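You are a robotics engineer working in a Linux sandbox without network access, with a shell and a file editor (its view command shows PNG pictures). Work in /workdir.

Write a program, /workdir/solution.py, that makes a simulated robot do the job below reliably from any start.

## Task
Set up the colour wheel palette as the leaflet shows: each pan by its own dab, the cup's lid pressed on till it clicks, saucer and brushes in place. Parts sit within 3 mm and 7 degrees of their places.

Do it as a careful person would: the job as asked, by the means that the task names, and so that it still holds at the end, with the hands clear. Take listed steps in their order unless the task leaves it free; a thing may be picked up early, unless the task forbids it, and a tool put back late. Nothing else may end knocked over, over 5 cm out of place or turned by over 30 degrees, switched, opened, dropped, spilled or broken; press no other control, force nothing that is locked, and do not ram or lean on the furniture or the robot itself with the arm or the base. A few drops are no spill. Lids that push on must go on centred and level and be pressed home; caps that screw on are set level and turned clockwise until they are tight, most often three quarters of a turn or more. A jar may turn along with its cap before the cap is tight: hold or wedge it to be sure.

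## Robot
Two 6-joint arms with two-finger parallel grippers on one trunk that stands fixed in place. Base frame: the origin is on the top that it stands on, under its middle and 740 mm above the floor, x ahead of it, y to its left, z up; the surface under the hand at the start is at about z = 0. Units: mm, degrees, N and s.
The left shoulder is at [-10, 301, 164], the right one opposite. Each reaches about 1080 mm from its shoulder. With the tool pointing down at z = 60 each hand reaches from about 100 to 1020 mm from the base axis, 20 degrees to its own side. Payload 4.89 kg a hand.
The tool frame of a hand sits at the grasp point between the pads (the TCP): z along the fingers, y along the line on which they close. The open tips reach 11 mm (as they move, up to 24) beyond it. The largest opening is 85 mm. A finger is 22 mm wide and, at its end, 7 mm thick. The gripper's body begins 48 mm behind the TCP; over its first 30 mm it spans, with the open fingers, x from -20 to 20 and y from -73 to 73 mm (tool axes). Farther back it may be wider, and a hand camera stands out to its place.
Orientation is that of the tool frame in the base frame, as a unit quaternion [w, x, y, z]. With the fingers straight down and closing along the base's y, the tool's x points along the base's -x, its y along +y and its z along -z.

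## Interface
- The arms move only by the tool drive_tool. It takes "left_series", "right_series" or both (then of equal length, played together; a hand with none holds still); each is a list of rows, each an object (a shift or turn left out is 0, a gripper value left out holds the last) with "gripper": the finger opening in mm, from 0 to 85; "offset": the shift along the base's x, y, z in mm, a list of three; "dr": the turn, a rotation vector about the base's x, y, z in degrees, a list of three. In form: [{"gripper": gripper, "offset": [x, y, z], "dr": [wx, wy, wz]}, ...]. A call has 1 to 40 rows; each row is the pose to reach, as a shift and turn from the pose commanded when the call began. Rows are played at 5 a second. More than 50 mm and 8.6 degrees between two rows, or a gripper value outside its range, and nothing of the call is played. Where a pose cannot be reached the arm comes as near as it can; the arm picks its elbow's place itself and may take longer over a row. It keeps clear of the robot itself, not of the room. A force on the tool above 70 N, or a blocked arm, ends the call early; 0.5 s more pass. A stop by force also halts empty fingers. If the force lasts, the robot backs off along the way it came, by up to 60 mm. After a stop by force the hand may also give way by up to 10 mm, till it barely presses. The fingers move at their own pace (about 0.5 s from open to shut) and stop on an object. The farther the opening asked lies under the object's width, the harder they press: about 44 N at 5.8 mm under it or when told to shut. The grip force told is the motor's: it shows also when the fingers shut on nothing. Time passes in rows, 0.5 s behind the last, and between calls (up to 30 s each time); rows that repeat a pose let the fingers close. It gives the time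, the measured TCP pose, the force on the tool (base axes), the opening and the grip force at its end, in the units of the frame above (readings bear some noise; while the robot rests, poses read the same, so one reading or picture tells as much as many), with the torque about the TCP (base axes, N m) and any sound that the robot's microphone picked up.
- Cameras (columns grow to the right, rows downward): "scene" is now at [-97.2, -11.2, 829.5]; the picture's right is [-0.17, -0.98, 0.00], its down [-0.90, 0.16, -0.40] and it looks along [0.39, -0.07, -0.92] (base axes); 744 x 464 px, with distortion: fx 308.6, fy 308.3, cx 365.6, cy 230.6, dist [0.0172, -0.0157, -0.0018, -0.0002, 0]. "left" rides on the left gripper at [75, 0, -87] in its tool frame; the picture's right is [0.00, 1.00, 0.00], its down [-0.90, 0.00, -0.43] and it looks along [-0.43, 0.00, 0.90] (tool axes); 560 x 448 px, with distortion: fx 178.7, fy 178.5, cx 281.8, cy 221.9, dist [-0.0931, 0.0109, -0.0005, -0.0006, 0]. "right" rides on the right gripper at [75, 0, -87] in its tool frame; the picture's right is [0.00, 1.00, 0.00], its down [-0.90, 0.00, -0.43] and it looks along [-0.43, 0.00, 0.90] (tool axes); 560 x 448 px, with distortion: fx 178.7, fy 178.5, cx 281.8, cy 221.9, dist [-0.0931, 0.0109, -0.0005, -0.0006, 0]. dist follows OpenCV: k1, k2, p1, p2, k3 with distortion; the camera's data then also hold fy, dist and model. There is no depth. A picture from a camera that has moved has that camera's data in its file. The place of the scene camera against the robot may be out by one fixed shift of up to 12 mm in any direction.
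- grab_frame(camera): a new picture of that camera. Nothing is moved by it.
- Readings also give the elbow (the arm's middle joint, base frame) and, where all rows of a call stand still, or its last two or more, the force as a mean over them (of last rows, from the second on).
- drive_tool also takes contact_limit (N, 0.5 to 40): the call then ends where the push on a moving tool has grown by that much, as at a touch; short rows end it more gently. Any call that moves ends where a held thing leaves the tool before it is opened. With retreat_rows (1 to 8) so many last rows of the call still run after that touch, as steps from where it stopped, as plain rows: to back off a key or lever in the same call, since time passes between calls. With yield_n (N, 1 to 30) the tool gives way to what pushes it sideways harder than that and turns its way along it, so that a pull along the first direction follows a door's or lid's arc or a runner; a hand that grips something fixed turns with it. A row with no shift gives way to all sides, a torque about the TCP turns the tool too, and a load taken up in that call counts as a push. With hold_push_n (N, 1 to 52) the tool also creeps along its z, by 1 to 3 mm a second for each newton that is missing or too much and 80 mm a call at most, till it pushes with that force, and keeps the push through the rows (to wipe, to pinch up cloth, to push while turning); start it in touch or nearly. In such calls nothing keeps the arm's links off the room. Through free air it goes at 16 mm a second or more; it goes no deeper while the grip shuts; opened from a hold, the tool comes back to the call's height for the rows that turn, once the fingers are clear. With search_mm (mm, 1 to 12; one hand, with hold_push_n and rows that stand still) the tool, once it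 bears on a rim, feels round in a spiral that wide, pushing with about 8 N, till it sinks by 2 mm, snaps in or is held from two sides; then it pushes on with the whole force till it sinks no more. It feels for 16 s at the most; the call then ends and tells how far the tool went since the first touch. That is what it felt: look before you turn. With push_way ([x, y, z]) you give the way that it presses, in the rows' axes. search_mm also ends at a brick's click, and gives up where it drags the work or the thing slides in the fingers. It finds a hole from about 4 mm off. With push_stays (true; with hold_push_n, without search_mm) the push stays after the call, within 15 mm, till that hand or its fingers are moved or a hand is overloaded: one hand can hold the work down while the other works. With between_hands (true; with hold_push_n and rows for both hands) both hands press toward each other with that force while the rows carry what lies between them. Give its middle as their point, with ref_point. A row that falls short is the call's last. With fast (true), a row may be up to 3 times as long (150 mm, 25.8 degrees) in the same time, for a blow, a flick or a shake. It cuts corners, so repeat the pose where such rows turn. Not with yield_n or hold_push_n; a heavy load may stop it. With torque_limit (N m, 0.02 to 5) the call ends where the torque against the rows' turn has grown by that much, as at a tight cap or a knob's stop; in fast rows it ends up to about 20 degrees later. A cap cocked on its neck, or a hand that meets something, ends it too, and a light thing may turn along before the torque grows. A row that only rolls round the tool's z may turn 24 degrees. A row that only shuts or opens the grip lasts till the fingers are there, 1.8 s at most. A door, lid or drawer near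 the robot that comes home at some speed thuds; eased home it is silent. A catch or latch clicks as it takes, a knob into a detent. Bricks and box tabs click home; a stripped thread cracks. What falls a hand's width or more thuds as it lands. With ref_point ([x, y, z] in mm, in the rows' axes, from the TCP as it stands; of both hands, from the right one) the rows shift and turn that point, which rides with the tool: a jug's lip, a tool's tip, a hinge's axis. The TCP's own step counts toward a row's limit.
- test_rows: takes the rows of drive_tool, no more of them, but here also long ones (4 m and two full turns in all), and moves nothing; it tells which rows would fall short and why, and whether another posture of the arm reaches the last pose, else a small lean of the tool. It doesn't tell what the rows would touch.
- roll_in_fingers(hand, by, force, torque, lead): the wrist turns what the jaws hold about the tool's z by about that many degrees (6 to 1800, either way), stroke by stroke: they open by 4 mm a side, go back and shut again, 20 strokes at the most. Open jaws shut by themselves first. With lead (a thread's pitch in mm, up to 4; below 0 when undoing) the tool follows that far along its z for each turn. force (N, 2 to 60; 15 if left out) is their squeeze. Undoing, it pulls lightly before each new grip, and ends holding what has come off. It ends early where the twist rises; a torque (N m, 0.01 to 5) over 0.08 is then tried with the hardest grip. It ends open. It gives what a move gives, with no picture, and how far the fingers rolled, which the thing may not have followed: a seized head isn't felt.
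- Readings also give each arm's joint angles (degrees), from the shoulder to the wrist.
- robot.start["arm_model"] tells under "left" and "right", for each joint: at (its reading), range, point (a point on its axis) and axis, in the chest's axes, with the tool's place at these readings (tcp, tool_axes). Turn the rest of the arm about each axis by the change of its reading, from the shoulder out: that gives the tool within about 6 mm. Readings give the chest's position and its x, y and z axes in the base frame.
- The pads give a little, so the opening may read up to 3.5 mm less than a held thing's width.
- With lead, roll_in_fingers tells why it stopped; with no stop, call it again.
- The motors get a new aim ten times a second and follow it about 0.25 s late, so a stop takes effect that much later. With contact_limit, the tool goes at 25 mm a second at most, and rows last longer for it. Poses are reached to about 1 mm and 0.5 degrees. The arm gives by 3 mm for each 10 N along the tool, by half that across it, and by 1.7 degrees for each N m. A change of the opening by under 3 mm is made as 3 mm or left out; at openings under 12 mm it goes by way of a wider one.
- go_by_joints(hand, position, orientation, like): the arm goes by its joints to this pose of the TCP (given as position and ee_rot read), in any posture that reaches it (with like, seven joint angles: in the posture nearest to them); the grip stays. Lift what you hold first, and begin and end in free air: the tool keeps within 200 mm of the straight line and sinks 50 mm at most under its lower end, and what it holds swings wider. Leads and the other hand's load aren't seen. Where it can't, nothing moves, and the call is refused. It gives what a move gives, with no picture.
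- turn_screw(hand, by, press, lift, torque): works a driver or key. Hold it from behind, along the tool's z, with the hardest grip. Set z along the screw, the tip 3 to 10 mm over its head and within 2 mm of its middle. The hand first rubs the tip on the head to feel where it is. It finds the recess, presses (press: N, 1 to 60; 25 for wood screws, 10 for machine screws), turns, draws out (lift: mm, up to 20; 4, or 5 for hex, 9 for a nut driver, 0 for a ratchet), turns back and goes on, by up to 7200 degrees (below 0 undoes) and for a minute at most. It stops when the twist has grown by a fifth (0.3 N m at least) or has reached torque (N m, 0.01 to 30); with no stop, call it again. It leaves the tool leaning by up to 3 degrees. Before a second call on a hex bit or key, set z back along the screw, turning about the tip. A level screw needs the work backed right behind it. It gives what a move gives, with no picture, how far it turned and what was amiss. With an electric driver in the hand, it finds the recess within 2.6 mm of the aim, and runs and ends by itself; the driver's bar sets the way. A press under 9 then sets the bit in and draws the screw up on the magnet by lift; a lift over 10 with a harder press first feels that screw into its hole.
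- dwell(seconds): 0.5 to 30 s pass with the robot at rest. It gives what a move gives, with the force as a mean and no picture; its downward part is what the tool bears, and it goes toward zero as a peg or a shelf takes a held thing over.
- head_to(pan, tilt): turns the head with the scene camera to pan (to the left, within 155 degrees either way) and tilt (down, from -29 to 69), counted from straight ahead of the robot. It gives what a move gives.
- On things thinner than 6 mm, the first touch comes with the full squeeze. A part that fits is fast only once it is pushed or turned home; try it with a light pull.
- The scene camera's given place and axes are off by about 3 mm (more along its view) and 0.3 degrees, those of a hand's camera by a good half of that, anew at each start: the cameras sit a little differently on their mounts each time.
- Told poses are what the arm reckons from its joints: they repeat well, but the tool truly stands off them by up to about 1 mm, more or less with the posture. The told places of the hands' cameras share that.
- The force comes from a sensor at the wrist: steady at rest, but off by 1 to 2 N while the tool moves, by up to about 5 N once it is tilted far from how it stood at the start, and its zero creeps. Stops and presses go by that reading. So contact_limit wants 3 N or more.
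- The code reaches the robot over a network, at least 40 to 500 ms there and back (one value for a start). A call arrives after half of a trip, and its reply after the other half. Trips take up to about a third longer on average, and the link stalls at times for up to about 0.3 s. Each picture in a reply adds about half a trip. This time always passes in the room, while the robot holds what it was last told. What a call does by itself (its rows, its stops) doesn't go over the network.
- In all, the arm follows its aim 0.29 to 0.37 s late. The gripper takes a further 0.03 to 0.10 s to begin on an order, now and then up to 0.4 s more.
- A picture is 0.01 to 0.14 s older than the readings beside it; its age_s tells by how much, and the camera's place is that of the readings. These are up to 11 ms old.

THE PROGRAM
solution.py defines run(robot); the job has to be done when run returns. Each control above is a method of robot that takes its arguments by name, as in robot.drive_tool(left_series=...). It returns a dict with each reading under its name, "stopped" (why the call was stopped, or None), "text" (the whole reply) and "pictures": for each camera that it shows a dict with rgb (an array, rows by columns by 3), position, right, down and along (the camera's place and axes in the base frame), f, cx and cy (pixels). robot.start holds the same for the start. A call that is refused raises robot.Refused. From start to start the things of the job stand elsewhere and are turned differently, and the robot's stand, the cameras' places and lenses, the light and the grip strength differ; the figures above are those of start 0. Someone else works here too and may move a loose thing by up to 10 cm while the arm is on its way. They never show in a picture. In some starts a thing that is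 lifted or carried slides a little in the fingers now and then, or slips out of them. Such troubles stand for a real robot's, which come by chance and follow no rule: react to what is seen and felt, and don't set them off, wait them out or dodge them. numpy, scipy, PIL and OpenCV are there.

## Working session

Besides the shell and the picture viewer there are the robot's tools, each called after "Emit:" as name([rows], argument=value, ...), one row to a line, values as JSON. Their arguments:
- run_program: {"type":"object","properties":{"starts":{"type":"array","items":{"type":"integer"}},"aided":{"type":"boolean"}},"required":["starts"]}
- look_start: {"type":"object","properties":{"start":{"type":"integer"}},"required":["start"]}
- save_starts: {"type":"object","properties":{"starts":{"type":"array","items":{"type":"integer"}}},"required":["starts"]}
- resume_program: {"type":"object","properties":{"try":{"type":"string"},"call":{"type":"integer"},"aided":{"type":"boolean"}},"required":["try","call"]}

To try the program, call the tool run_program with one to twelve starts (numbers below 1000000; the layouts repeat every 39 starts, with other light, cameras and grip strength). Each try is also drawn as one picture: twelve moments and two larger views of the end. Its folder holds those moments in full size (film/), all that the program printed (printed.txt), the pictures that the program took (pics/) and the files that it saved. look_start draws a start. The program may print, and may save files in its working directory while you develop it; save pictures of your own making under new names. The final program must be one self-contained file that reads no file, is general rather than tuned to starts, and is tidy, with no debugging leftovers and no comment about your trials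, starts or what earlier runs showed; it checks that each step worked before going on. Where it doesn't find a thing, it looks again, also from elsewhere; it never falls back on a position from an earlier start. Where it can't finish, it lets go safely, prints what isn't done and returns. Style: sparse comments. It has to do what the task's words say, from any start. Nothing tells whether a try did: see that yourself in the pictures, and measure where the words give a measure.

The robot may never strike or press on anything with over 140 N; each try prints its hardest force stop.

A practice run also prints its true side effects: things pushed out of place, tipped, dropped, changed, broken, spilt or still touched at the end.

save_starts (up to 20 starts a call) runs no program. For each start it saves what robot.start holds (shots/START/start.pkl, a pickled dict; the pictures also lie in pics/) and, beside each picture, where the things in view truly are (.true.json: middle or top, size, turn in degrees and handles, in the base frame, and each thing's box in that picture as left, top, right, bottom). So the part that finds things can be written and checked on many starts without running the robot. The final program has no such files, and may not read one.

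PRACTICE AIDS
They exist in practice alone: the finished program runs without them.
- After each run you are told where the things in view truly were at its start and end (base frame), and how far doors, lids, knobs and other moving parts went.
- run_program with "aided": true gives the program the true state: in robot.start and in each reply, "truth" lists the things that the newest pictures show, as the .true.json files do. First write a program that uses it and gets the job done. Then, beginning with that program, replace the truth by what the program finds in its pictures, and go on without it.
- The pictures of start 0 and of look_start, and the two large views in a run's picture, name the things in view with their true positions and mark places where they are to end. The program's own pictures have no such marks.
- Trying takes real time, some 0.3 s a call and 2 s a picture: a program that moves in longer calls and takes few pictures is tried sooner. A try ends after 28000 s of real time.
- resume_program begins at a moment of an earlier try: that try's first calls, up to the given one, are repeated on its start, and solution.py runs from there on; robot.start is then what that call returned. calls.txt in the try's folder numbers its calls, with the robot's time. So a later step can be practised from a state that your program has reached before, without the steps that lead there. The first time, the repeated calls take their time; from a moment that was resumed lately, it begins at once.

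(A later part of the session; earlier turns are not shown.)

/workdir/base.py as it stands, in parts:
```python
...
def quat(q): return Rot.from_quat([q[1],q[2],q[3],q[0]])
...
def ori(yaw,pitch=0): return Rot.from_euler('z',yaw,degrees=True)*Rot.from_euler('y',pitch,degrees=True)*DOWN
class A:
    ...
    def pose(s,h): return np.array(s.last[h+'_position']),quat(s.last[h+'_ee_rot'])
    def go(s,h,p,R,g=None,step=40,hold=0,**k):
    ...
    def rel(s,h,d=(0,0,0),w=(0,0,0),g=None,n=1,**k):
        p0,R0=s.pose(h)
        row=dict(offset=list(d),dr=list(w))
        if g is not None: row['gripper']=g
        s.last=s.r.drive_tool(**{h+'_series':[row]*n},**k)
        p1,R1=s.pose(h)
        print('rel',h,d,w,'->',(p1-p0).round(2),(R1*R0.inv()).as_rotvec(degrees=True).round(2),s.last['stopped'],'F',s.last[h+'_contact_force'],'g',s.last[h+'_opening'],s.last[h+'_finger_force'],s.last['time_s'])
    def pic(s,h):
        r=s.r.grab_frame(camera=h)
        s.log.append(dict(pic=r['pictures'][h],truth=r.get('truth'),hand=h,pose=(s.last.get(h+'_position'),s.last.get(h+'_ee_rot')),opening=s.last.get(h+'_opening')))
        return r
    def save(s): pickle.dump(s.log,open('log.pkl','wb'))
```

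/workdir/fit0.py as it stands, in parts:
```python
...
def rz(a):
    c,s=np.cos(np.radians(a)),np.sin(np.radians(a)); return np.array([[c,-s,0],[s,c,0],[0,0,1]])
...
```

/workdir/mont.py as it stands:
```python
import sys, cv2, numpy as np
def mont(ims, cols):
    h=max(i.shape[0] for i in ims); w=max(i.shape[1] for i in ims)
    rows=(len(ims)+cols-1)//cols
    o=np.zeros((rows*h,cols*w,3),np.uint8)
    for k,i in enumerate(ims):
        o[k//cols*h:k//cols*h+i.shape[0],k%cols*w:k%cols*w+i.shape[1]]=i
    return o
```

```bash
cd /workdir; cut -c1-330 runs/007_start1/printed.txt | grep -v "^rel left (0, 0, np"; python3 -c "
import pickle,cv2
from mont import *
L=pickle.load(open('runs/007_start1/log.pkl','rb'))
ims=[cv2.resize(l['pic']['rgb'][::-1,::-1,::-1][140:260,220:340],None,fx=4,fy=4,interpolation=cv2.INTER_CUBIC) for l in L]
cv2.imwrite('tmp/a.png',mont([ims[i] for i in (1,2,3,4,5,6,11,12)],4))
"
```

```text
left [300 150 200] err [-0.1 -0.6 -0.2] [-0.34 -0.23  0.  ] None F [0.0, 0.1, -0.5] [-0.03, 0.01, 0.0] g 85.1 0.1 2.2
left [300 277  75] err [-0.1  0.6  0. ] [ 0.51 -0.   -0.26] None F [0.5, 0.4, -0.1] [-0.07, 0.08, 0.01] g 50.4 0.0 4.7
pink [300.0, 277.0, 14.0] 126.0 0 [6.0, 22.0]
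left [300. 277.  75.] err [-0.2 -0.7  0.2] [ 0.1  -0.05  0.25] None F [0.0, 0.4, -0.3] [-0.09, 0.0, 0.04] g 50.4 0.0 6.3
pink [300.0, 277.0, 14.0] 126.0 0 [6.0, 22.0]
left [300. 277.  41.] err [-0.4  0.5  0.1] [-0.31  0.16 -0.16] None F [0.5, -0.8, -0.2] [0.11, 0.1, 0.01] g 36.4 0.0 7.9
pink [300.0, 277.0, 14.0] 126.0 0 [6.0, 22.0]
rel left (0, 0, 0) (0, 0, 0) -> [ 0.5 -0.1  1.5] [-0.1 -0.2  0. ] None F [-0.4, 0.7, 2.8] g 19.6 17.8 10.3
pink [300.0, 277.0, 14.0] 126.0 0 [6.0, 22.0]
rel left (0, 0, 40) (0, 0, 0) -> [ 0.6  0.  38.4] [0. 0. 0.] None F [0.5, 0.3, -0.9] g 19.6 18.4 11.9
pink [301.0, 277.0, 52.0] 126.0 0 [44.0, 60.0]
left [ 302. -104.   80.] err [-0.3 -0.7  0.2] [ 0.41 -0.08  0.16] None F [-0.2, -0.4, -0.6] [0.06, -0.01, 0.02] g 19.6 17.7 15.3
left [ 302. -104.   54.] err [ 0.2  0.7 -0.3] [-0.08  0.24  0.16] None F [0.6, 0.3, 0.1] [-0.05, 0.08, 0.05] g 19.6 17.6 16.5
pink [302.0, -104.0, 25.0] 90.0 0 [17.0, 33.0]
left [ 302. -104.   53.] err [ 0.  -0.6 -0.1] [-0.24 -0.41 -0.32] None F [0.2, 0.2, -0.9] [-0.06, 0.04, 0.03] g 19.6 18.2 18.1
down [302.3, -104.3, 51.0] stopped in row 5 ( [0.7, 0.7, -0.7] [-0.08, 0.11, 0.03] 19.6 19.9 []
pink [302.0, -105.0, 22.0] 90.0 0 [14.0, 30.0]
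left [ 303.2 -104.    53. ] err [ 0.2  0.5 -0.3] [-0.08  0.24  0.16] None F [0.7, -0.2, -1.1] [0.02, 0.11, 0.0] g 19.6 18.2 22.7
down [303.3, -103.5, 51.1] stopped in row 5 ( [-0.2, -0.4, 0.5] [0.02, 0.07, 0.01] 19.6 24.5 []
pink [303.0, -104.0, 22.0] 90.0 0 [14.0, 30.0]
left [ 300.8 -104.    53. ] err [ 0.1 -0.1  0.1] [-0.08  0.08  0.16] None F [0.1, -0.5, -0.7] [0.05, 0.03, -0.01] g 19.6 17.6 27.3
down [301.5, -104.3, 50.7] stopped in row 5 ( [0.9, -0.1, 0.3] [0.03, 0.1, 0.0] 19.6 29.1 []
pink [301.0, -105.0, 22.0] 90.0 0 [14.0, 30.0]
left [ 302.  -102.8   53. ] err [0.7 0.3 0.6] [-0.08  0.08  0.16] None F [-0.1, 0.3, -0.6] [-0.09, -0.02, 0.02] g 19.6 17.5 32.0
down [302.8, -102.9, 50.7] stopped in row 6 ( [0.4, -0.5, -0.4] [-0.05, 0.11, 0.01] 19.6 33.9 []
pink [303.0, -103.0, 22.0] 90.0 0 [14.0, 30.0]
left [ 302.  -105.2   53. ] err [-0.7  0.5  0.5] [ 0.32  0.   -0.4 ] None F [0.9, 0.6, -0.1] [-0.12, 0.15, 0.01] g 19.6 17.9 36.7
down [301.5, -104.6, 51.2] stopped in row 6 ( [1.0, 0.6, 0.0] [-0.03, 0.16, 0.02] 19.6 38.7 []
pink [302.0, -105.0, 22.0] 90.0 1 [14.0, 31.0]
left [ 304.4 -104.    53. ] err [ 0.4 -0.2  0.1] [-0.16 -0.32  0.08] None F [0.5, 0.2, -0.6] [-0.07, 0.07, -0.01] g 19.6 17.6 41.4
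down [304.7, -104.2, 51.8] stopped in row 4 ( [0.3, 0.2, 0.1] [-0.07, 0.04, 0.0] 19.6 43.0 []
pink [305.0, -105.0, 23.0] 90.0 0 [15.0, 31.0]
left [ 302.  -101.6   53. ] err [0.2 0.1 0.7] [-0.08  0.08  0.16] None F [1.0, 0.1, -1.3] [-0.03, 0.15, 0.01] g 19.6 17.3 45.8
down [302.0, -101.4, 51.8] stopped in row 4 ( [1.0, 0.6, -0.5] [-0.09, 0.13, 0.01] 19.6 47.5 []
pink [302.0, -102.0, 23.0] 90.0 0 [15.0, 31.0]
left [ 302.  -106.4   53. ] err [-0.8 -0.5 -0.5] [-0.08  0.24  0.16] None F [1.0, -0.4, -0.5] [0.07, 0.18, 0.02] g 19.6 17.4 50.2
down [301.0, -106.8, 52.0] stopped in row 5 ( [1.0, -0.4, 0.1] [0.05, 0.16, 0.02] 19.6 52.0 []
pink [301.0, -107.0, 23.0] 90.0 0 [15.0, 31.0]
left [ 304. -104.   52.] err [ 1.   0.5 -0.4] [ 0.16 -0.32 -0.4 ] None F [0.2, 0.0, -1.1] [-0.02, 0.01, 0.02] g 19.6 17.9 55.0
(2.0, 0) {'stopped': 'stopped in row 2 (left hand): it sank and bears again, or is held from two sides; the commanded pose is now the measured one', 'time_s': 60.1, 'left_position': [302.2, -104.1, 45.8], 'left_contact_force': [0.3, 0.6, 0.1], 'left_mean force': [-0.12, 1.3, 6.03], 'left_wrist_torque': [-0.03, 0.11, 0.02], 'left
pink [302.0, -104.0, 17.0] 90.0 0 [9.0, 25.0]
left [ 302.  -101.5   52. ] err [-0.5  0.  -0.3] [-0.08 -0.08  0.16] None F [0.6, 0.1, -1.1] [-0.03, 0.08, 0.02] g 19.6 18.1 62.9
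(0, 2.5) {'stopped': 'stopped in row 2 (left hand): it sank and bears again, or is held from two sides; the commanded pose is now the measured one', 'time_s': 67.0, 'left_position': [301.6, -103.4, 45.9], 'left_contact_force': [0.3, 0.5, -0.6], 'left_mean force': [-0.37, 0.55, 5.62], 'left_wrist_torque': [-0.05, 0.06, 0.0], 'lef
pink [302.0, -104.0, 17.0] 90.0 0 [9.0, 25.0]
left [ 300. -106.   52.] err [ 0.  -0.5  0. ] [ 0.08 -0.08  0.16] None F [0.5, 0.5, -0.8] [-0.07, 0.1, -0.01] g 19.6 17.4 69.8
(-2, -2) {'stopped': 'stopped in row 2 (left hand): it sank and bears again, or is held from two sides; the commanded pose is now the measured one', 'time_s': 75.3, 'left_position': [301.6, -104.0, 45.8], 'left_contact_force': [0.2, -0.1, 0.2], 'left_mean force': [0.62, 0.62, 6.34], 'left_wrist_torque': [0.02, 0.06, 0.01], 'left
pink [302.0, -104.0, 17.0] 90.0 0 [9.0, 25.0]
palette [302.0, -20.0, 18.0] -90.0 0 [0.0, 36.0]
```

View /workdir/tmp/a.png

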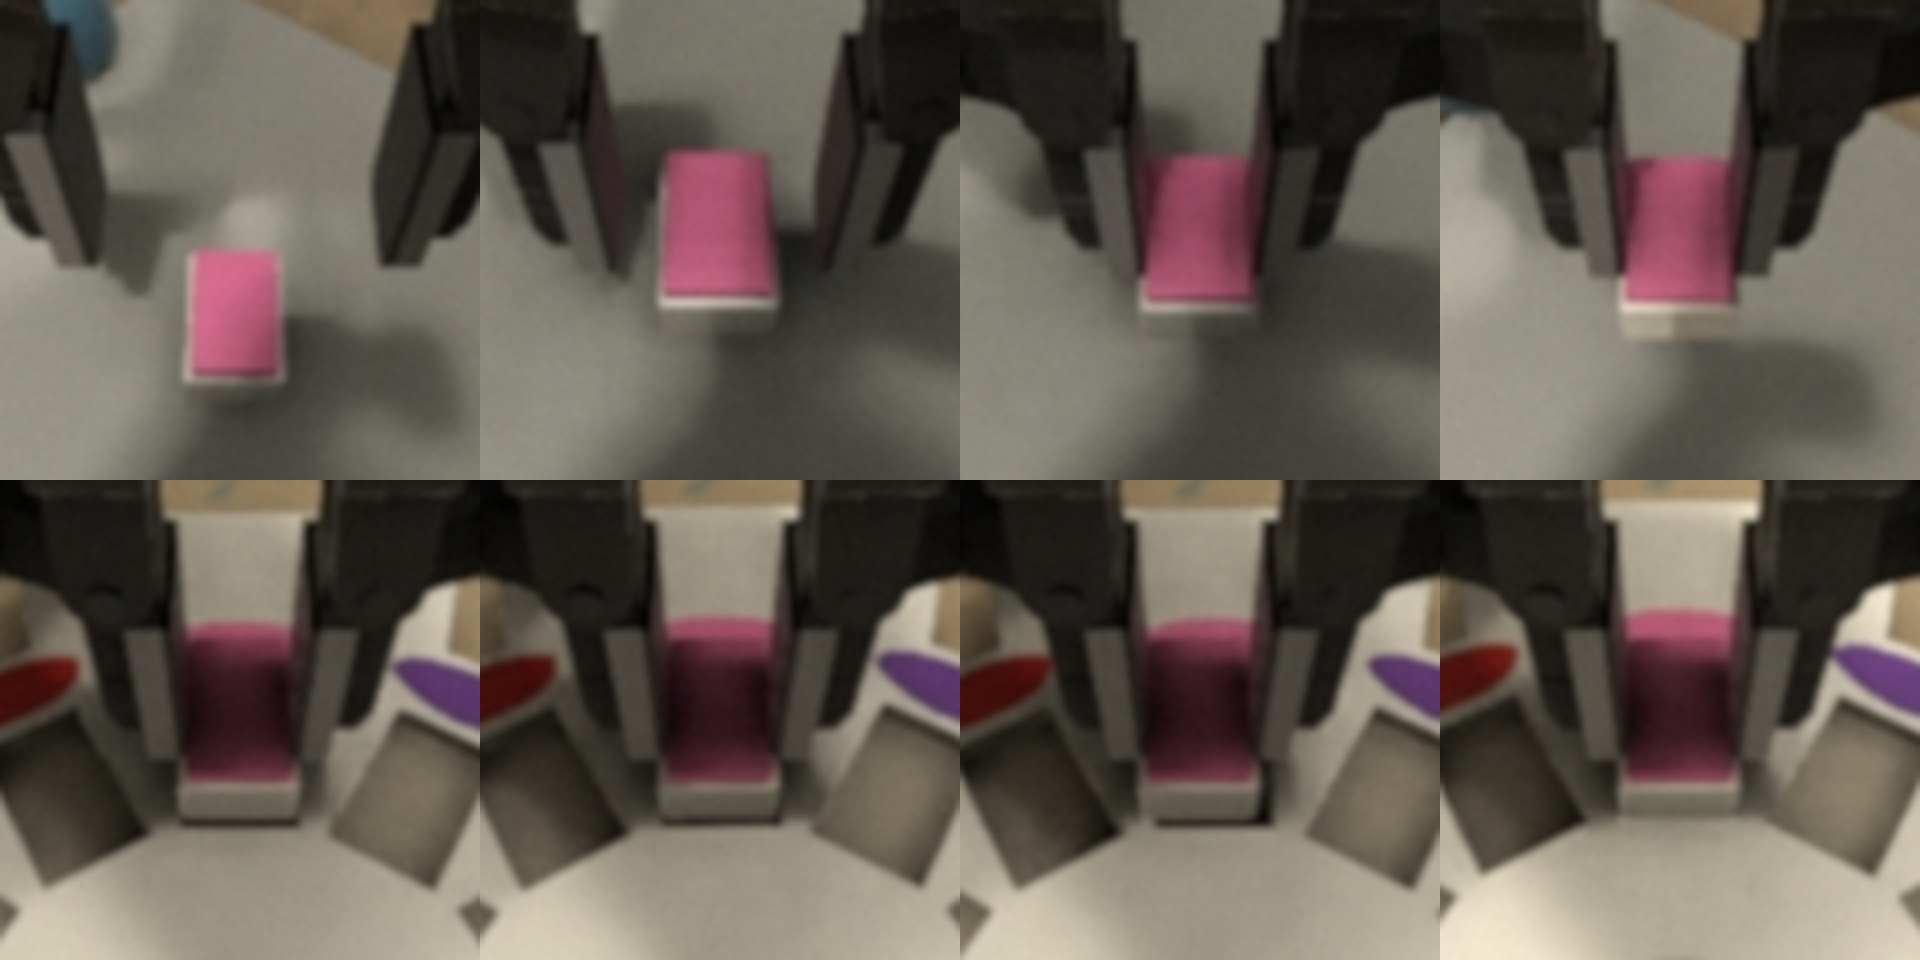

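```bash
cd /workdir; cat base.py cam.py fit0.py > solution.py; cat >> solution.py <<'E'
def run(robot):
    np.set_printoptions(suppress=True,precision=2)
    a=A(robot); h='left'
    def short(): return {k:v for k,v in a.last.items() if not k.startswith(('right' if h=='left' else 'left','chest','truth','text','head',h+'_j',h+' j',h+'_e','pict','stopped in'))}
    def down(z,step=1.0,lim=4,n=None):
        p0,_=a.pose(h); n=int((p0[2]-z)/step)+1
        rows=[dict(offset=[0,0,-(p0[2]-z)*i/n]) for i in range(1,n+1)]
        a.last=robot.drive_tool(**{h+'_series':rows},contact_limit=lim)
        print('down',short())
    def push(n=2,**k):
        a.last=robot.drive_tool(**{h+'_series':[dict(offset=[0,0,0])]*n},**k); print('push',k,short())
    def tr(n,c=None):
        r=a.pic(c or h); t=[t for t in r['truth'] if n in t['name']]
        if t: print(len(a.log)-1,n,t[0]['centre'],t[0]['yaw'],t[0]['tilt'],t[0]['foot_top_z']); return t[0]
        print(len(a.log)-1,n,'not listed')
    W=np.array([327.8,-40.]); Y=-91
    a.go(h,[300,150,200],ori(0))
    a.go(h,[365,255,100],ori(0),g=70); t=tr('cup')
    a.go(h,[*t['centre'][:2],80],ori(0)); t=tr('cup')
    a.go(h,[*t['centre'][:2],52],ori(0)); a.rel(h,g=44,n=3); tr('cup')
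    a.rel(h,(0,0,40)); tr('cup')
    a.go(h,[*(W+[1,1]),90],ori(0)); a.go(h,[*(W+[1,1]),66],ori(0)); tr('cup')
    down(50); tr('cup'); push(hold_push_n=8,search_mm=4); tr('cup')
    a.rel(h,g=70,n=2); a.rel(h,(0,0,45)); tr('cup')
    a.go(h,[380,340,110],ori(0)); t=tr('lid')
    p=np.array(t['centre'][:2]) if t else np.array([380,340])
    a.go(h,[*p,60],ori(0)); t=tr('lid')
    if t: p=np.array(t['centre'][:2])
    a.go(h,[*p,31],ori(0)); a.rel(h,g=48,n=3); tr('lid')
    a.rel(h,(0,0,45)); tr('lid')
    a.go(h,[340,60,120],ori(0))
    a.go('right',[400,-400,280],ori(0))
    a.go('right',[340,-200,230],ori(90,-20)); 
    a.go('right',[340,-90,110],ori(90,-55)); tr('lid','right')
    a.go('right',[340,-200,260],ori(90,-20)); a.go('right',[450,-500,280],ori(0))
    a.go(h,[*(W+[1,0]),100],ori(0)); tr('lid')
    a.go(h,[*(W+[1,0]),84],ori(0)); down(60); tr('lid')
    push(hold_push_n=8,search_mm=4); tr('lid')
    push(10,hold_push_n=20); tr('lid')
    push(10,hold_push_n=32); tr('lid')
    a.rel(h,g=70,n=2); a.rel(h,(0,0,45)); tr('lid')
    a.go(h,[400,300,250],ori(0))
    h='right'
    a.go(h,[380,-260,220],ori(0)); t=tr('saucer'); w=tr('wash'); q=tr('quill')
    a.go(h,[330,-200,200],ori(-90)); a.go(h,[330,-200,120],ori(-90,-20)); tr('wash')
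    a.go(h,[330,-200,200],ori(-90))
    S=[W+rz(Y)[:2,:2]@[123.6,s*33.1] for s in (-1,1)]
    a.go(h,[*S[0],200],ori(-90)); a.go(h,[*(S[0]+[33,-30]),80],ori(-90)); tr('palette')
    a.go(h,[*(S[0]+[33,-70]),70],ori(-90)); tr('palette')
    a.go(h,[*(S[0]+[33,-30]),200],ori(-90))
    for b,n,s in ((q,'quill',S[0]),(w,'wash',S[1])):
        p=b['centre'][:2]
        a.go(h,[*p,200],ori(-90),g=40); tr(n)
        a.go(h,[*p,150],ori(-90)); tr(n)
        a.go(h,[*p,112],ori(-90)); a.rel(h,g=5,n=3); tr(n)
        a.rel(h,(0,0,45)); tr(n)
        a.go(h,[*s,160],ori(-90)); a.go(h,[*(s+[1,1]),146],ori(-90)); tr(n)
        down(112); tr(n); push(hold_push_n=8,search_mm=4); tr(n)
        a.rel(h,g=40,n=2); tr(n); a.rel(h,(0,0,45)); a.rel(h,(0,0,45)); tr(n)
    a.save()
E
```

```text
(no output)
```

Emit:
run_program(starts=[3], aided=true)

```text
start 3: the program ran to its end; ended at 172 s after 107 calls; force stops 0; side effects: none; picture: runs/008_start3/film.png
truly, at the start (base frame, mm): colour wheel palette middle [328.0, -28.0, 18.0], turned -91.0 degrees; blue paint pan middle [180.0, 338.0, 14.0], turned -143.0 degrees; orange paint pan middle [192.0, 254.0, 14.0], turned -139.0 degrees; black paint pan middle [236.0, 182.0, 14.0], turned 126.0 degrees; green paint pan middle [276.0, 374.0, 14.0], turned -56.0 degrees; pink paint pan middle [282.0, 282.0, 14.0], turned 4.0 degrees; grey paint pan middle [289.0, 214.0, 14.0], turned 9.0 degrees; red paint pan middle [185.0, -229.0, 14.0], turned -121.0 degrees; teal paint pan middle [214.0, -324.0, 14.0], turned -8.0 degrees; brown paint pan middle [219.0, -392.0, 14.0], turned 6.0 degrees; yellow paint pan middle [243.0, -277.0, 14.0], turned -10.0 degrees; purple paint pan middle [299.0, -329.0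, 14.0], turned 76.0 degrees; beige paint pan middle [278.0, -430.0, 13.0], turned 100.0 degrees; wash brush middle [360.0, -327.0, 76.0], turned -86.0 degrees; quill brush middle [364.0, -389.0, 76.0], turned -86.0 degrees; water cup middle [365.0, 255.0, 28.0], turned -105.0 degrees
truly, at the end (base frame, mm): colour wheel palette middle [328.0, -27.0, 18.0], turned -90.0 degrees; blue paint pan middle [180.0, 338.0, 14.0], turned -143.0 degrees; orange paint pan middle [192.0, 254.0, 14.0], turned -139.0 degrees; black paint pan middle [236.0, 182.0, 14.0], turned 126.0 degrees; green paint pan middle [276.0, 374.0, 14.0], turned -56.0 degrees; pink paint pan middle [282.0, 282.0, 14.0], turned 4.0 degrees; grey paint pan middle [289.0, 214.0, 14.0], turned 9.0 degrees; red paint pan middle [183.0, -226.0, 14.0], turned -120.0 degrees; teal paint pan middle [216.0, -320.0, 14.0], turned -7.0 degrees; brown paint pan middle [221.0, -388.0, 14.0], turned 7.0 degrees; yellow paint pan middle [243.0, -272.0, 14.0], turned -9.0 degrees; purple paint pan middle [300.0, -324.0, 14.0], turned 77.0 degrees; beige paint pan middle [281.0, -427.0, 12.0], turned 96.0 degrees; wash brush middle [389.0, -77.0, 22.0], turned 160.0 degrees; quill brush middle [294.0, -162.0, 79.0], turned -63.0 degrees; water cup middle [328.0, -39.0, 31.0], turned -95.0 degrees
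) -> [-0.6 -0.1 44.8] [0.08 0.08 0.  ] None F [0.9, -0.4, -0.3] g 40.5 0.2 137.8
33 quill [294.0, -162.0, 79.0] -63.0 0 [9.0, 149.0]
right [ 360. -327.  200.] err [0.3 0.  0.1] [0.32 0.   0.16] None F [0.7, 0.4, 0.1] [-0.06, 0.07, 0.0] g 40.5 0.1 139.7
34 wash [365.0, -316.0, 76.0] -85.0 4 [6.0, 147.0]
right [ 360. -327.  150.] err [-0.1 -0.3  0. ] [-0.32  0.49 -0.32] None F [0.3, -0.8, 0.8] [0.14, 0.02, 0.03] g 40.5 0.2 140.9
35 wash [365.0, -316.0, 76.0] -85.0 4 [6.0, 147.0]
right [ 360. -327.  112.] err [0.2 0.5 0.1] [-0.32 -0.    0.16] None F [0.4, -0.2, 0.3] [0.03, 0.04, 0.03] g 40.5 0.1 142.0
rel right (0, 0, 0) (0, 0, 0) -> [ 0.  -0.2  0.1] [ 0.57 -0.08  0.  ] None F [0.9, 0.1, 0.5] g 15.2 34.2 143.8
36 wash [360.0, -316.0, 76.0] -85.0 2 [6.0, 146.0]
rel right (0, 0, 45) (0, 0, 0) -> [-0.4  0.2 44.6] [0. 0. 0.] None F [0.6, 0.1, -0.9] g 15.2 33.8 144.8
37 wash [360.0, -316.0, 121.0] -85.0 2 [51.0, 191.0]
right [ 358.7 -164.2  160. ] err [ 0.26 -0.14 -0.4 ] [-0.32 -0.    0.16] None F [0.5, -0.5, -0.2] [0.09, 0.05, 0.03] g 15.2 34.0 146.7
right [ 359.7 -163.2  146. ] err [-0.54 -0.04  0.4 ] [ 0.24 -0.08 -0.32] None F [0.4, -0.5, 0.2] [0.09, 0.03, 0.03] g 15.2 33.7 147.7
38 wash [359.0, -153.0, 110.0] -86.0 2 [40.0, 181.0]
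down {'stopped': "stopped in row 8 (right hand): the force on the tool changed by as much as was asked; the commanded pose now lies on the row's line, as far along as the tool got", 'time_s': 150.0, 'right_position': [359.9, -163.5, 141.9], 'right_contact_force': [0.8, 0.0, 1.0], 'right_wrist_torque': [0.03, 0.09, 0.01], 'right_opening': 15.2, 'right_finger_force': 33.9}
39 wash [360.0, -153.0, 106.0] -86.0 2 [36.0, 176.0]
push {'hold_push_n': 8, 'search_mm': 4} {'stopped': None, 'time_s': 167.4, 'right_position': [364.6, -161.7, 137.3], 'right_contact_force': [-1.6, 2.0, 5.0], 'right_mean force': [0.18, -0.24, 7.66], 'right_wrist_torque': [0.17, 0.22, 0.03], 'right_opening': 11.5, 'right_finger_force': 23.0, 'the right tool went since the first touch': [4.6, 1.7, -4.7]}
40 wash [364.0, -152.0, 106.0] -87.0 3 [36.0, 176.0]
rel right (0, 0, 0) (0, 0, 0) -> [0.1 0.  0. ] [ 0.   -0.16 -0.  ] None F [0.2, 0.1, -0.1] g 39.5 0.1 169.3
41 wash [389.0, -77.0, 22.0] 160.0 89 [11.0, 33.0]
rel right (0, 0, 45) (0, 0, 0) -> [ 0.1 -1.  42.5] [0. 0. 0.] None F [0.7, -0.4, -0.4] g 39.5 0.1 170.4
rel right (0, 0, 45) (0, 0, 0) -> [ 0.1  0.  45.1] [0. 0. 0.] None F [-0.4, -0.3, 0.1] g 39.5 0.0 171.3
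42 wash [389.0, -77.0, 22.0] 160.0 89 [11.0, 33.0]
```

```bash
cd /workdir; grep -v "^left \[\|^right \[.*None" runs/008_start3/printed.txt | sed "s/; the commanded pose[^']*//; s/'left_//g; s/'right_//g; s/stopped in row//; s/the force on the tool changed by as much as was asked/touch/" | cut -c1-400
```

```text
0 cup [365.0, 255.0, 28.0] -105.0 0 [6.0, 50.0]
1 cup [365.0, 255.0, 28.0] -105.0 0 [6.0, 50.0]
rel left (0, 0, 0) (0, 0, 0) -> [0.1 0.1 0.1] [ 0.    0.   -0.46] None F [0.3, 0.3, 0.4] g 47.2 19.4 7.5
2 cup [365.0, 255.0, 28.0] -105.0 0 [6.0, 50.0]
rel left (0, 0, 40) (0, 0, 0) -> [-0.8 -0.2 39.6] [-0.   -0.11 -0.  ] None F [0.2, 0.1, -0.3] g 47.2 19.3 8.6
3 cup [364.0, 255.0, 68.0] -105.0 0 [46.0, 90.0]
4 cup [329.0, -38.0, 42.0] -105.0 0 [20.0, 64.0]
down {'stopped': " 12 (left hand): touch's line, as far along as the tool got", 'time_s': 15.2, position': [329.0, -39.1, 57.3], contact_force': [-0.1, 0.1, 0.7], wrist_torque': [-0.05, -0.01, 0.01], opening': 47.2, finger_force': 19.6}
5 cup [329.0, -39.0, 33.0] -105.0 0 [11.0, 55.0]
push {'hold_push_n': 8, 'search_mm': 4} {'stopped': ' 2 (left hand): it sank and bears again, or is held from two sides', 'time_s': 25.6, position': [328.5, -37.0, 55.5], contact_force': [0.3, 0.4, 0.5], mean force': [-0.53, 0.11, 7.62], wrist_torque': [0.01, 0.03, -0.01], opening': 47.2, finger_force': 20.0, 'the left tool went since the first touch': [-0.5, 2.3, -1.6]}
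6 cup [328.0, -38.0, 31.0] -102.0 1 [9.0, 54.0]
rel left (0, 0, 0) (0, 0, 0) -> [ 0.  -0.3 -0.1] [-0.11 -0.    0.  ] None F [0.2, 0.3, 0.0] g 70.0 0.2 27.1
rel left (0, 0, 45) (0, 0, 0) -> [-0.2  0.2 44.9] [-0.11 -0.    0.  ] None F [0.1, 0.1, -0.2] g 70.5 0.0 28.1
7 cup [328.0, -38.0, 31.0] -102.0 0 [9.0, 53.0]
8 lid not listed
9 lid not listed
rel left (0, 0, 0) (0, 0, 0) -> [-0.1  0.3  0.3] [-0.46 -0.11  0.  ] None F [0.0, -0.2, 2.7] g 52.5 19.1 34.9
10 lid not listed
rel left (0, 0, 45) (0, 0, 0) -> [-0.6 -0.1 44.3] [ 0.11  0.11 -0.  ] None F [-0.1, -0.2, -0.6] g 52.5 19.5 35.9
11 lid not listed
12 lid [325.0, 60.0, 100.0] -26.0 1 [94.0, 107.0]
13 lid [314.0, -40.0, 81.0] -26.0 1 [75.0, 87.0]
down {'stopped': " 9 (left hand): touch's line, as far along as the tool got", 'time_s': 55.0, position': [329.3, -40.0, 78.4], contact_force': [-0.2, 0.1, 1.5], wrist_torque': [-0.03, -0.02, -0.01], opening': 52.5, finger_force': 19.0}
14 lid [314.0, -40.0, 59.0] -26.0 1 [53.0, 65.0]
push {'hold_push_n': 8, 'search_mm': 4} {'stopped': None, 'time_s': 72.9, position': [331.2, -40.3, 74.6], contact_force': [1.3, 0.6, 7.3], mean force': [-1.12, -0.9, 7.79], wrist_torque': [0.05, -0.02, 0.02], opening': 52.5, finger_force': 19.1, 'the left tool went since the first touch': [1.7, -0.4, -3.3]}
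15 lid [316.0, -40.0, 55.0] -27.0 18 [39.0, 72.0]
push {'hold_push_n': 20} {'stopped': None, 'time_s': 75.8, position': [330.5, -41.2, 66.2], contact_force': [0.4, -0.1, 15.5], mean force': [-0.16, 0.69, 14.5], wrist_torque': [0.13, 0.11, 0.01], opening': 52.5, finger_force': 19.0}
16 lid [316.0, -41.0, 55.0] -28.0 20 [37.0, 72.0]
push {'hold_push_n': 32} {'stopped': None, 'time_s': 78.7, position': [330.0, -40.5, 35.9], contact_force': [-0.6, 1.1, 18.9], mean force': [-0.11, 0.38, 14.99], wrist_torque': [0.07, 0.13, 0.02], opening': 52.5, finger_force': 17.8}
17 lid [315.0, -41.0, 54.0] -29.0 20 [36.0, 73.0]
rel left (0, 0, 0) (0, 0, 0) -> [0.2 0.  0.8] [0. 0. 0.] None F [-0.1, 0.2, 0.1] g 70.5 0.1 81.0
rel left (0, 0, 45) (0, 0, 0) -> [-0.6  0.2 36.7] [0. 0. 0.] None F [0.1, -0.1, -0.4] g 70.5 0.0 82.0
18 lid [315.0, -41.0, 55.0] -29.0 22 [36.0, 75.0]
19 saucer not listed
20 wash [360.0, -327.0, 76.0] -86.0 0 [6.0, 146.0]
21 quill [364.0, -389.0, 76.0] -86.0 0 [6.0, 146.0]
22 wash [360.0, -327.0, 76.0] -86.0 0 [6.0, 146.0]
23 palette [328.0, -27.0, 18.0] -90.0 0 [0.0, 36.0]
24 palette [328.0, -27.0, 18.0] -90.0 0 [0.0, 36.0]
25 quill [364.0, -389.0, 76.0] -86.0 0 [6.0, 146.0]
26 quill [364.0, -389.0, 76.0] -86.0 0 [6.0, 146.0]
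rel right (0, 0, 0) (0, 0, 0) -> [0.  0.  0.2] [-0.08 -0.08 -0.  ] None F [0.4, 0.4, 1.4] g 10.5 20.1 104.6
27 quill [364.0, -389.0, 76.0] -86.0 0 [6.0, 146.0]
rel right (0, 0, 45) (0, 0, 0) -> [ 0.   0.1 44.7] [0. 0. 0.] None F [0.7, 0.4, -0.2] g 10.5 20.4 105.7
28 quill [364.0, -388.0, 121.0] -86.0 0 [51.0, 191.0]
29 quill [294.0, -161.0, 110.0] -86.0 0 [40.0, 180.0]
down {'stopped': " 34 (right hand): touch's line, as far along as the tool got", 'time_s': 116.5, position': [294.1, -161.9, 115.4], contact_force': [0.1, -0.3, 1.3], wrist_torque': [0.05, -0.02, 0.0], opening': 10.5, finger_force': 20.3}
30 quill [294.0, -161.0, 79.0] -86.0 0 [9.0, 149.0]
push {'hold_push_n': 8, 'search_mm': 4} {'stopped': None, 'time_s': 133.9, position': [294.3, -160.9, 113.8], contact_force': [0.0, -1.2, 8.5], mean force': [-0.26, -0.58, 8.05], wrist_torque': [0.04, 0.18, 0.01], opening': 10.5, finger_force': 20.1, 'the right tool went since the first touch': [0.1, 0.8, -1.4]}
31 quill [294.0, -161.0, 79.0] -63.0 1 [9.0, 149.0]
rel right (0, 0, 0) (0, 0, 0) -> [0. 0. 0.] [-0.    0.16  0.  ] None F [0.7, -0.7, 0.1] g 40.5 0.1 135.8
32 quill [294.0, -162.0, 79.0] -63.0 0 [9.0, 149.0]
rel right (0, 0, 45) (0, 0, 0) -> [-0.2  0.2 42. ] [ 0.08 -0.24 -0.  ] None F [0.4, 0.1, -0.1] g 40.5 0.1 136.9
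rel right (0, 0, 45) (0, 0, 0) -> [-0.6 -0.1 44.8] [0.08 0.08 0.  ] None F [0.9, -0.4, -0.3] g 40.5 0.2 137.8
33 quill [294.0, -162.0, 79.0] -63.0 0 [9.0, 149.0]
34 wash [365.0, -316.0, 76.0] -85.0 4 [6.0, 147.0]
35 wash [365.0, -316.0, 76.0] -85.0 4 [6.0, 147.0]
rel right (0, 0, 0) (0, 0, 0) -> [ 0.  -0.2  0.1] [ 0.57 -0.08  0.  ] None F [0.9, 0.1, 0.5] g 15.2 34.2 143.8
36 wash [360.0, -316.0, 76.0] -85.0 2 [6.0, 146.0]
rel right (0, 0, 45) (0, 0, 0) -> [-0.4  0.2 44.6] [0. 0. 0.] None F [0.6, 0.1, -0.9] g 15.2 33.8 144.8
37 wash [360.0, -316.0, 121.0] -85.0 2 [51.0, 191.0]
38 wash [359.0, -153.0, 110.0] -86.0 2 [40.0, 181.0]
down {'stopped': " 8 (right hand): touch's line, as far along as the tool got", 'time_s': 150.0, position': [359.9, -163.5, 141.9], contact_force': [0.8, 0.0, 1.0], wrist_torque': [0.03, 0.09, 0.01], opening': 15.2, finger_force': 33.9}
39 wash [360.0, -153.0, 106.0] -86.0 2 [36.0, 176.0]
push {'hold_push_n': 8, 'search_mm': 4} {'stopped': None, 'time_s': 167.4, position': [364.6, -161.7, 137.3], contact_force': [-1.6, 2.0, 5.0], mean force': [0.18, -0.24, 7.66], wrist_torque': [0.17, 0.22, 0.03], opening': 11.5, finger_force': 23.0, 'the right tool went since the first touch': [4.6, 1.7, -4.7]}
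40 wash [364.0, -152.0, 106.0] -87.0 3 [36.0, 176.0]
rel right (0, 0, 0) (0, 0, 0) -> [0.1 0.  0. ] [ 0.   -0.16 -0.  ] None F [0.2, 0.1, -0.1] g 39.5 0.1 169.3
41 wash [389.0, -77.0, 22.0] 160.0 89 [11.0, 33.0]
rel right (0, 0, 45) (0, 0, 0) -> [ 0.1 -1.  42.5] [0. 0. 0.] None F [0.7, -0.4, -0.4] g 39.5 0.1 170.4
rel right (0, 0, 45) (0, 0, 0) -> [ 0.1  0.  45.1] [0. 0. 0.] None F [-0.4, -0.3, 0.1] g 39.5 0.0 171.3
42 wash [389.0, -77.0, 22.0] 160.0 89 [11.0, 33.0]
```

```bash
cd /workdir; python3 -c "
import pickle,cv2
from mont import *
L=pickle.load(open('runs/008_start3/log.pkl','rb'))
def z(i,x0,y0,w=160,f=2.5): 
    im=cv2.resize(L[i]['pic']['rgb'][::-1,::-1,::-1][y0:y0+w,x0:x0+w],None,fx=f,fy=f,interpolation=cv2.INTER_CUBIC); cv2.putText(im,str(i),(5,20),0,.7,(0,255,255),2); return im
cv2.imwrite('tmp/a.png',mont([z(1,200,130),z(4,200,130),z(7,200,130),z(9,200,130),z(11,200,130),z(12,200,60),z(18,200,130),z(19,200,130),z(22,100,30,320,1.25),z(23,200,130),z(24,200,180),z(25,200,130),z(26,200,130),z(28,200,130),z(29,200,130),z(35,200,130)],4))
"
```

```text
(no output)
```

View /workdir/tmp/a.png

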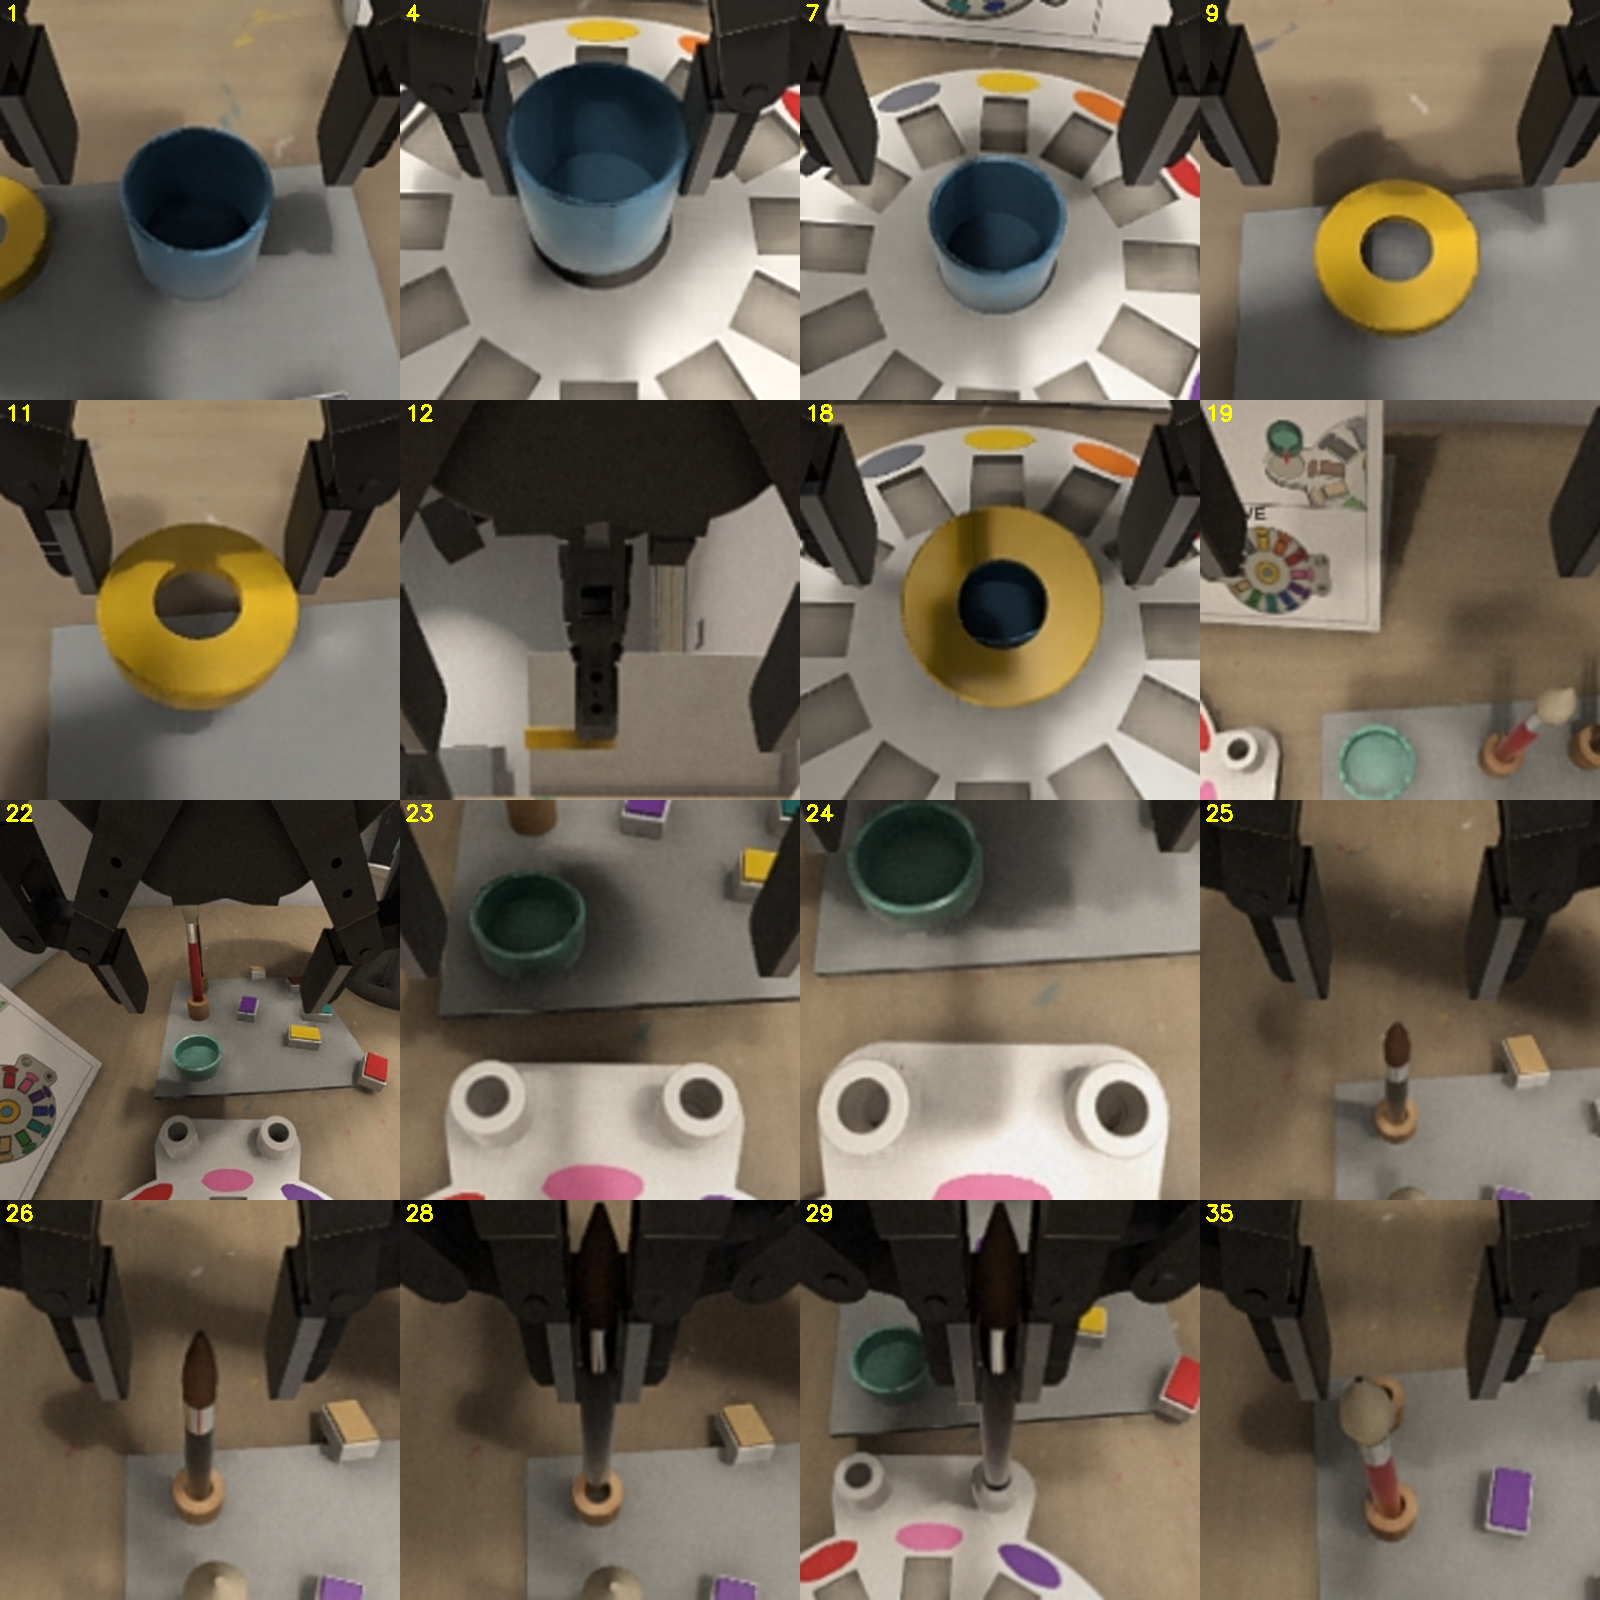

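```bash
cd /workdir; cat > kin0.py <<'E'
import numpy as np
UP=np.array([0,0,1.])
def unit(v): return v/np.maximum(np.linalg.norm(v,axis=-1,keepdims=True),1e-9)
def ik(side,p,R):
    base=np.array([60,420.*side,164])
    z=R[...,2]; c=p-242*z; d=c-base
    r=np.hypot(d[...,0],d[...,1])
    psi=np.arctan2(d[...,1],d[...,0])+side*np.arcsin(np.minimum(134/r,1))
    u=np.stack([np.cos(psi),np.sin(psi),0*psi],-1); v=side*np.cross(u,UP)
    a=unit(side*np.cross(v,z))
    w=c-100*a
    wr,wz=((w-base)*u).sum(-1),w[...,2]-164
    el=np.arccos(np.clip((wr**2+wz**2-425**2-392**2)/(2*425*392),-1,1))
    sh=np.arctan2(wr,wz)-np.arctan2(392*np.sin(el),425+392*np.cos(el))
    e=base+425*(np.sin(sh)[...,None]*u+np.cos(sh)[...,None]*UP)
    roll=np.degrees(np.arctan2((R[...,1]*a).sum(-1),-(R[...,0]*a).sum(-1)))
    return dict(base=base,u=u,v=v,a=a,c=c,w=w,e=e,psi=np.degrees(psi),sh=np.degrees(sh),el=np.degrees(el),roll=roll,r=r)
E
python3 -c "
from kin0 import *
from base import *
for s in [0,4]:
  d=pickle.load(open(f'shots/{s}/start.pkl','rb'))
  for h,sd in (('left',1),('right',-1)):
    k=ik(sd,np.array(d[h+'_position']),quat(d[h+'_ee_rot']).as_matrix()); print([np.round(k[n],2) for n in ('psi','sh','el','roll','a')],d[h+'_joint angles'])
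k=ik(1,np.array([450,-50,90.]),ori(0,-40).as_matrix());print(k)
k=ik(1,np.array([400,0,230.]),ori(0,-35).as_matrix());print([np.round(k[n],2) for n in ('psi','sh','el','roll','a')])
"
cat base.py kin0.py > solution.py; cat >> solution.py <<'E'
def run(robot):
    a=A(robot); rng=np.random.default_rng(1); out=[]
    a.go('left',[430,200,290],ori(0)); a.go('left',[430,400,300],ori(0)); a.go('right',[480,-500,280],ori(0))
    for h,sd,N in (('right',-1,520),('left',1,160)):
        p0,R0=a.pose(h); n=0
        while n<N:
            mast=rng.random()<.25
            c=np.array([0,0,0.]) if mast else np.array([60,420.*sd,0])
            b=np.radians(rng.uniform(-60,60) if mast else -sd*rng.uniform(-50,75)); o=np.array([np.cos(b),np.sin(b),0])
            z=rng.uniform(20,50) if rng.random()<.6 else rng.uniform(50,220)
            ld=b+rng.normal()*.9; lean=rng.uniform(0,30 if mast else 55)
            R=Rot.from_rotvec(np.cross(UP,[np.cos(ld),np.sin(ld),0])*lean,degrees=True)*ori(rng.uniform(-180,180))
            rs=np.linspace(260,70,20) if mast else np.linspace(290,100,20)
            P=c+rs[:,None]*o+z*UP
            k=ik(sd,P,np.tile(R.as_matrix(),(20,1,1)))
            if abs(k['roll']).max()>165 or k['el'][0]>160: continue
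            k0=ik(sd,p0,R0.as_matrix())
            w=(R*R0.inv()).as_rotvec(degrees=True)
            mid=np.array([430,sd*250,250.])
            Rm=Rot.from_rotvec(np.outer(np.linspace(0,1,20),w),degrees=True)*R0
            km=ik(sd,np.tile(mid,(20,1)),Rm.as_matrix())
            if abs(km['roll']).max()>165: continue
            rows=[dict(offset=(mid-p0).tolist()),dict(offset=(mid-p0).tolist(),dr=w.tolist()),dict(offset=(P[0]+o*60-p0).tolist(),dr=w.tolist())]+[dict(offset=(p-p0).tolist(),dr=w.tolist()) for p in P]
            r=robot.test_rows(**{h+'_series':rows}); n+=1
            out.append((sd,mast,P,R.as_matrix(),r['text']))
            if n<4: print(r)
    pickle.dump(out,open('reach.pkl','wb'))
E
```

```text
[np.float64(-30.56), np.float64(9.77), np.float64(88.12), np.float64(-30.79), array([ 0.86, -0.51,  0.  ])] [30.6, 9.8, 0.0, 88.1, 98.0, 90.0, 30.7]
[np.float64(-25.64), np.float64(-14.07), np.float64(112.81), np.float64(-25.75), array([ 0.9 , -0.43, -0.  ])] [-25.7, -14.1, 0.0, 112.8, 98.7, 90.0, -25.7]
[np.float64(-34.03), np.float64(14.11), np.float64(85.59), np.float64(-34.14), array([ 0.83, -0.56,  0.  ])] [34.1, 14.2, 0.0, 85.5, 99.8, 90.0, 34.1]
[np.float64(-73.95), np.float64(-11.13), np.float64(107.2), np.float64(-73.95), array([ 0.28, -0.96, -0.  ])] [-74.0, -11.1, 0.0, 107.2, 96.1, 90.0, -74.0]
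{'base': array([ 60., 420., 164.]), 'u': array([ 0.65989757, -0.75135557, -0.        ]), 'v': array([-0.75135557, -0.65989757,  0.        ]), 'a': array([ 0.5773036 , -0.65731456,  0.48441524]), 'c': array([294.44539846, -50.        , 275.38275523]), 'w': array([236.71503836,  15.73145586, 226.94123137]), 'e': array([185.40920501, 277.20980069, 544.14272357]), 'psi': np.float64(-48.70793876935039), 'sh': np.float64(26.561684542987894), 'el': np.float64(117.45493727954411), 'roll': np.float64(-41.095385925529726), 'r': np.float64(525.2281836089204)}
[np.float64(-47.68), np.float64(2.72), np.float64(118.46), np.float64(-41.98), array([ 0.61, -0.67,  0.43])]
```

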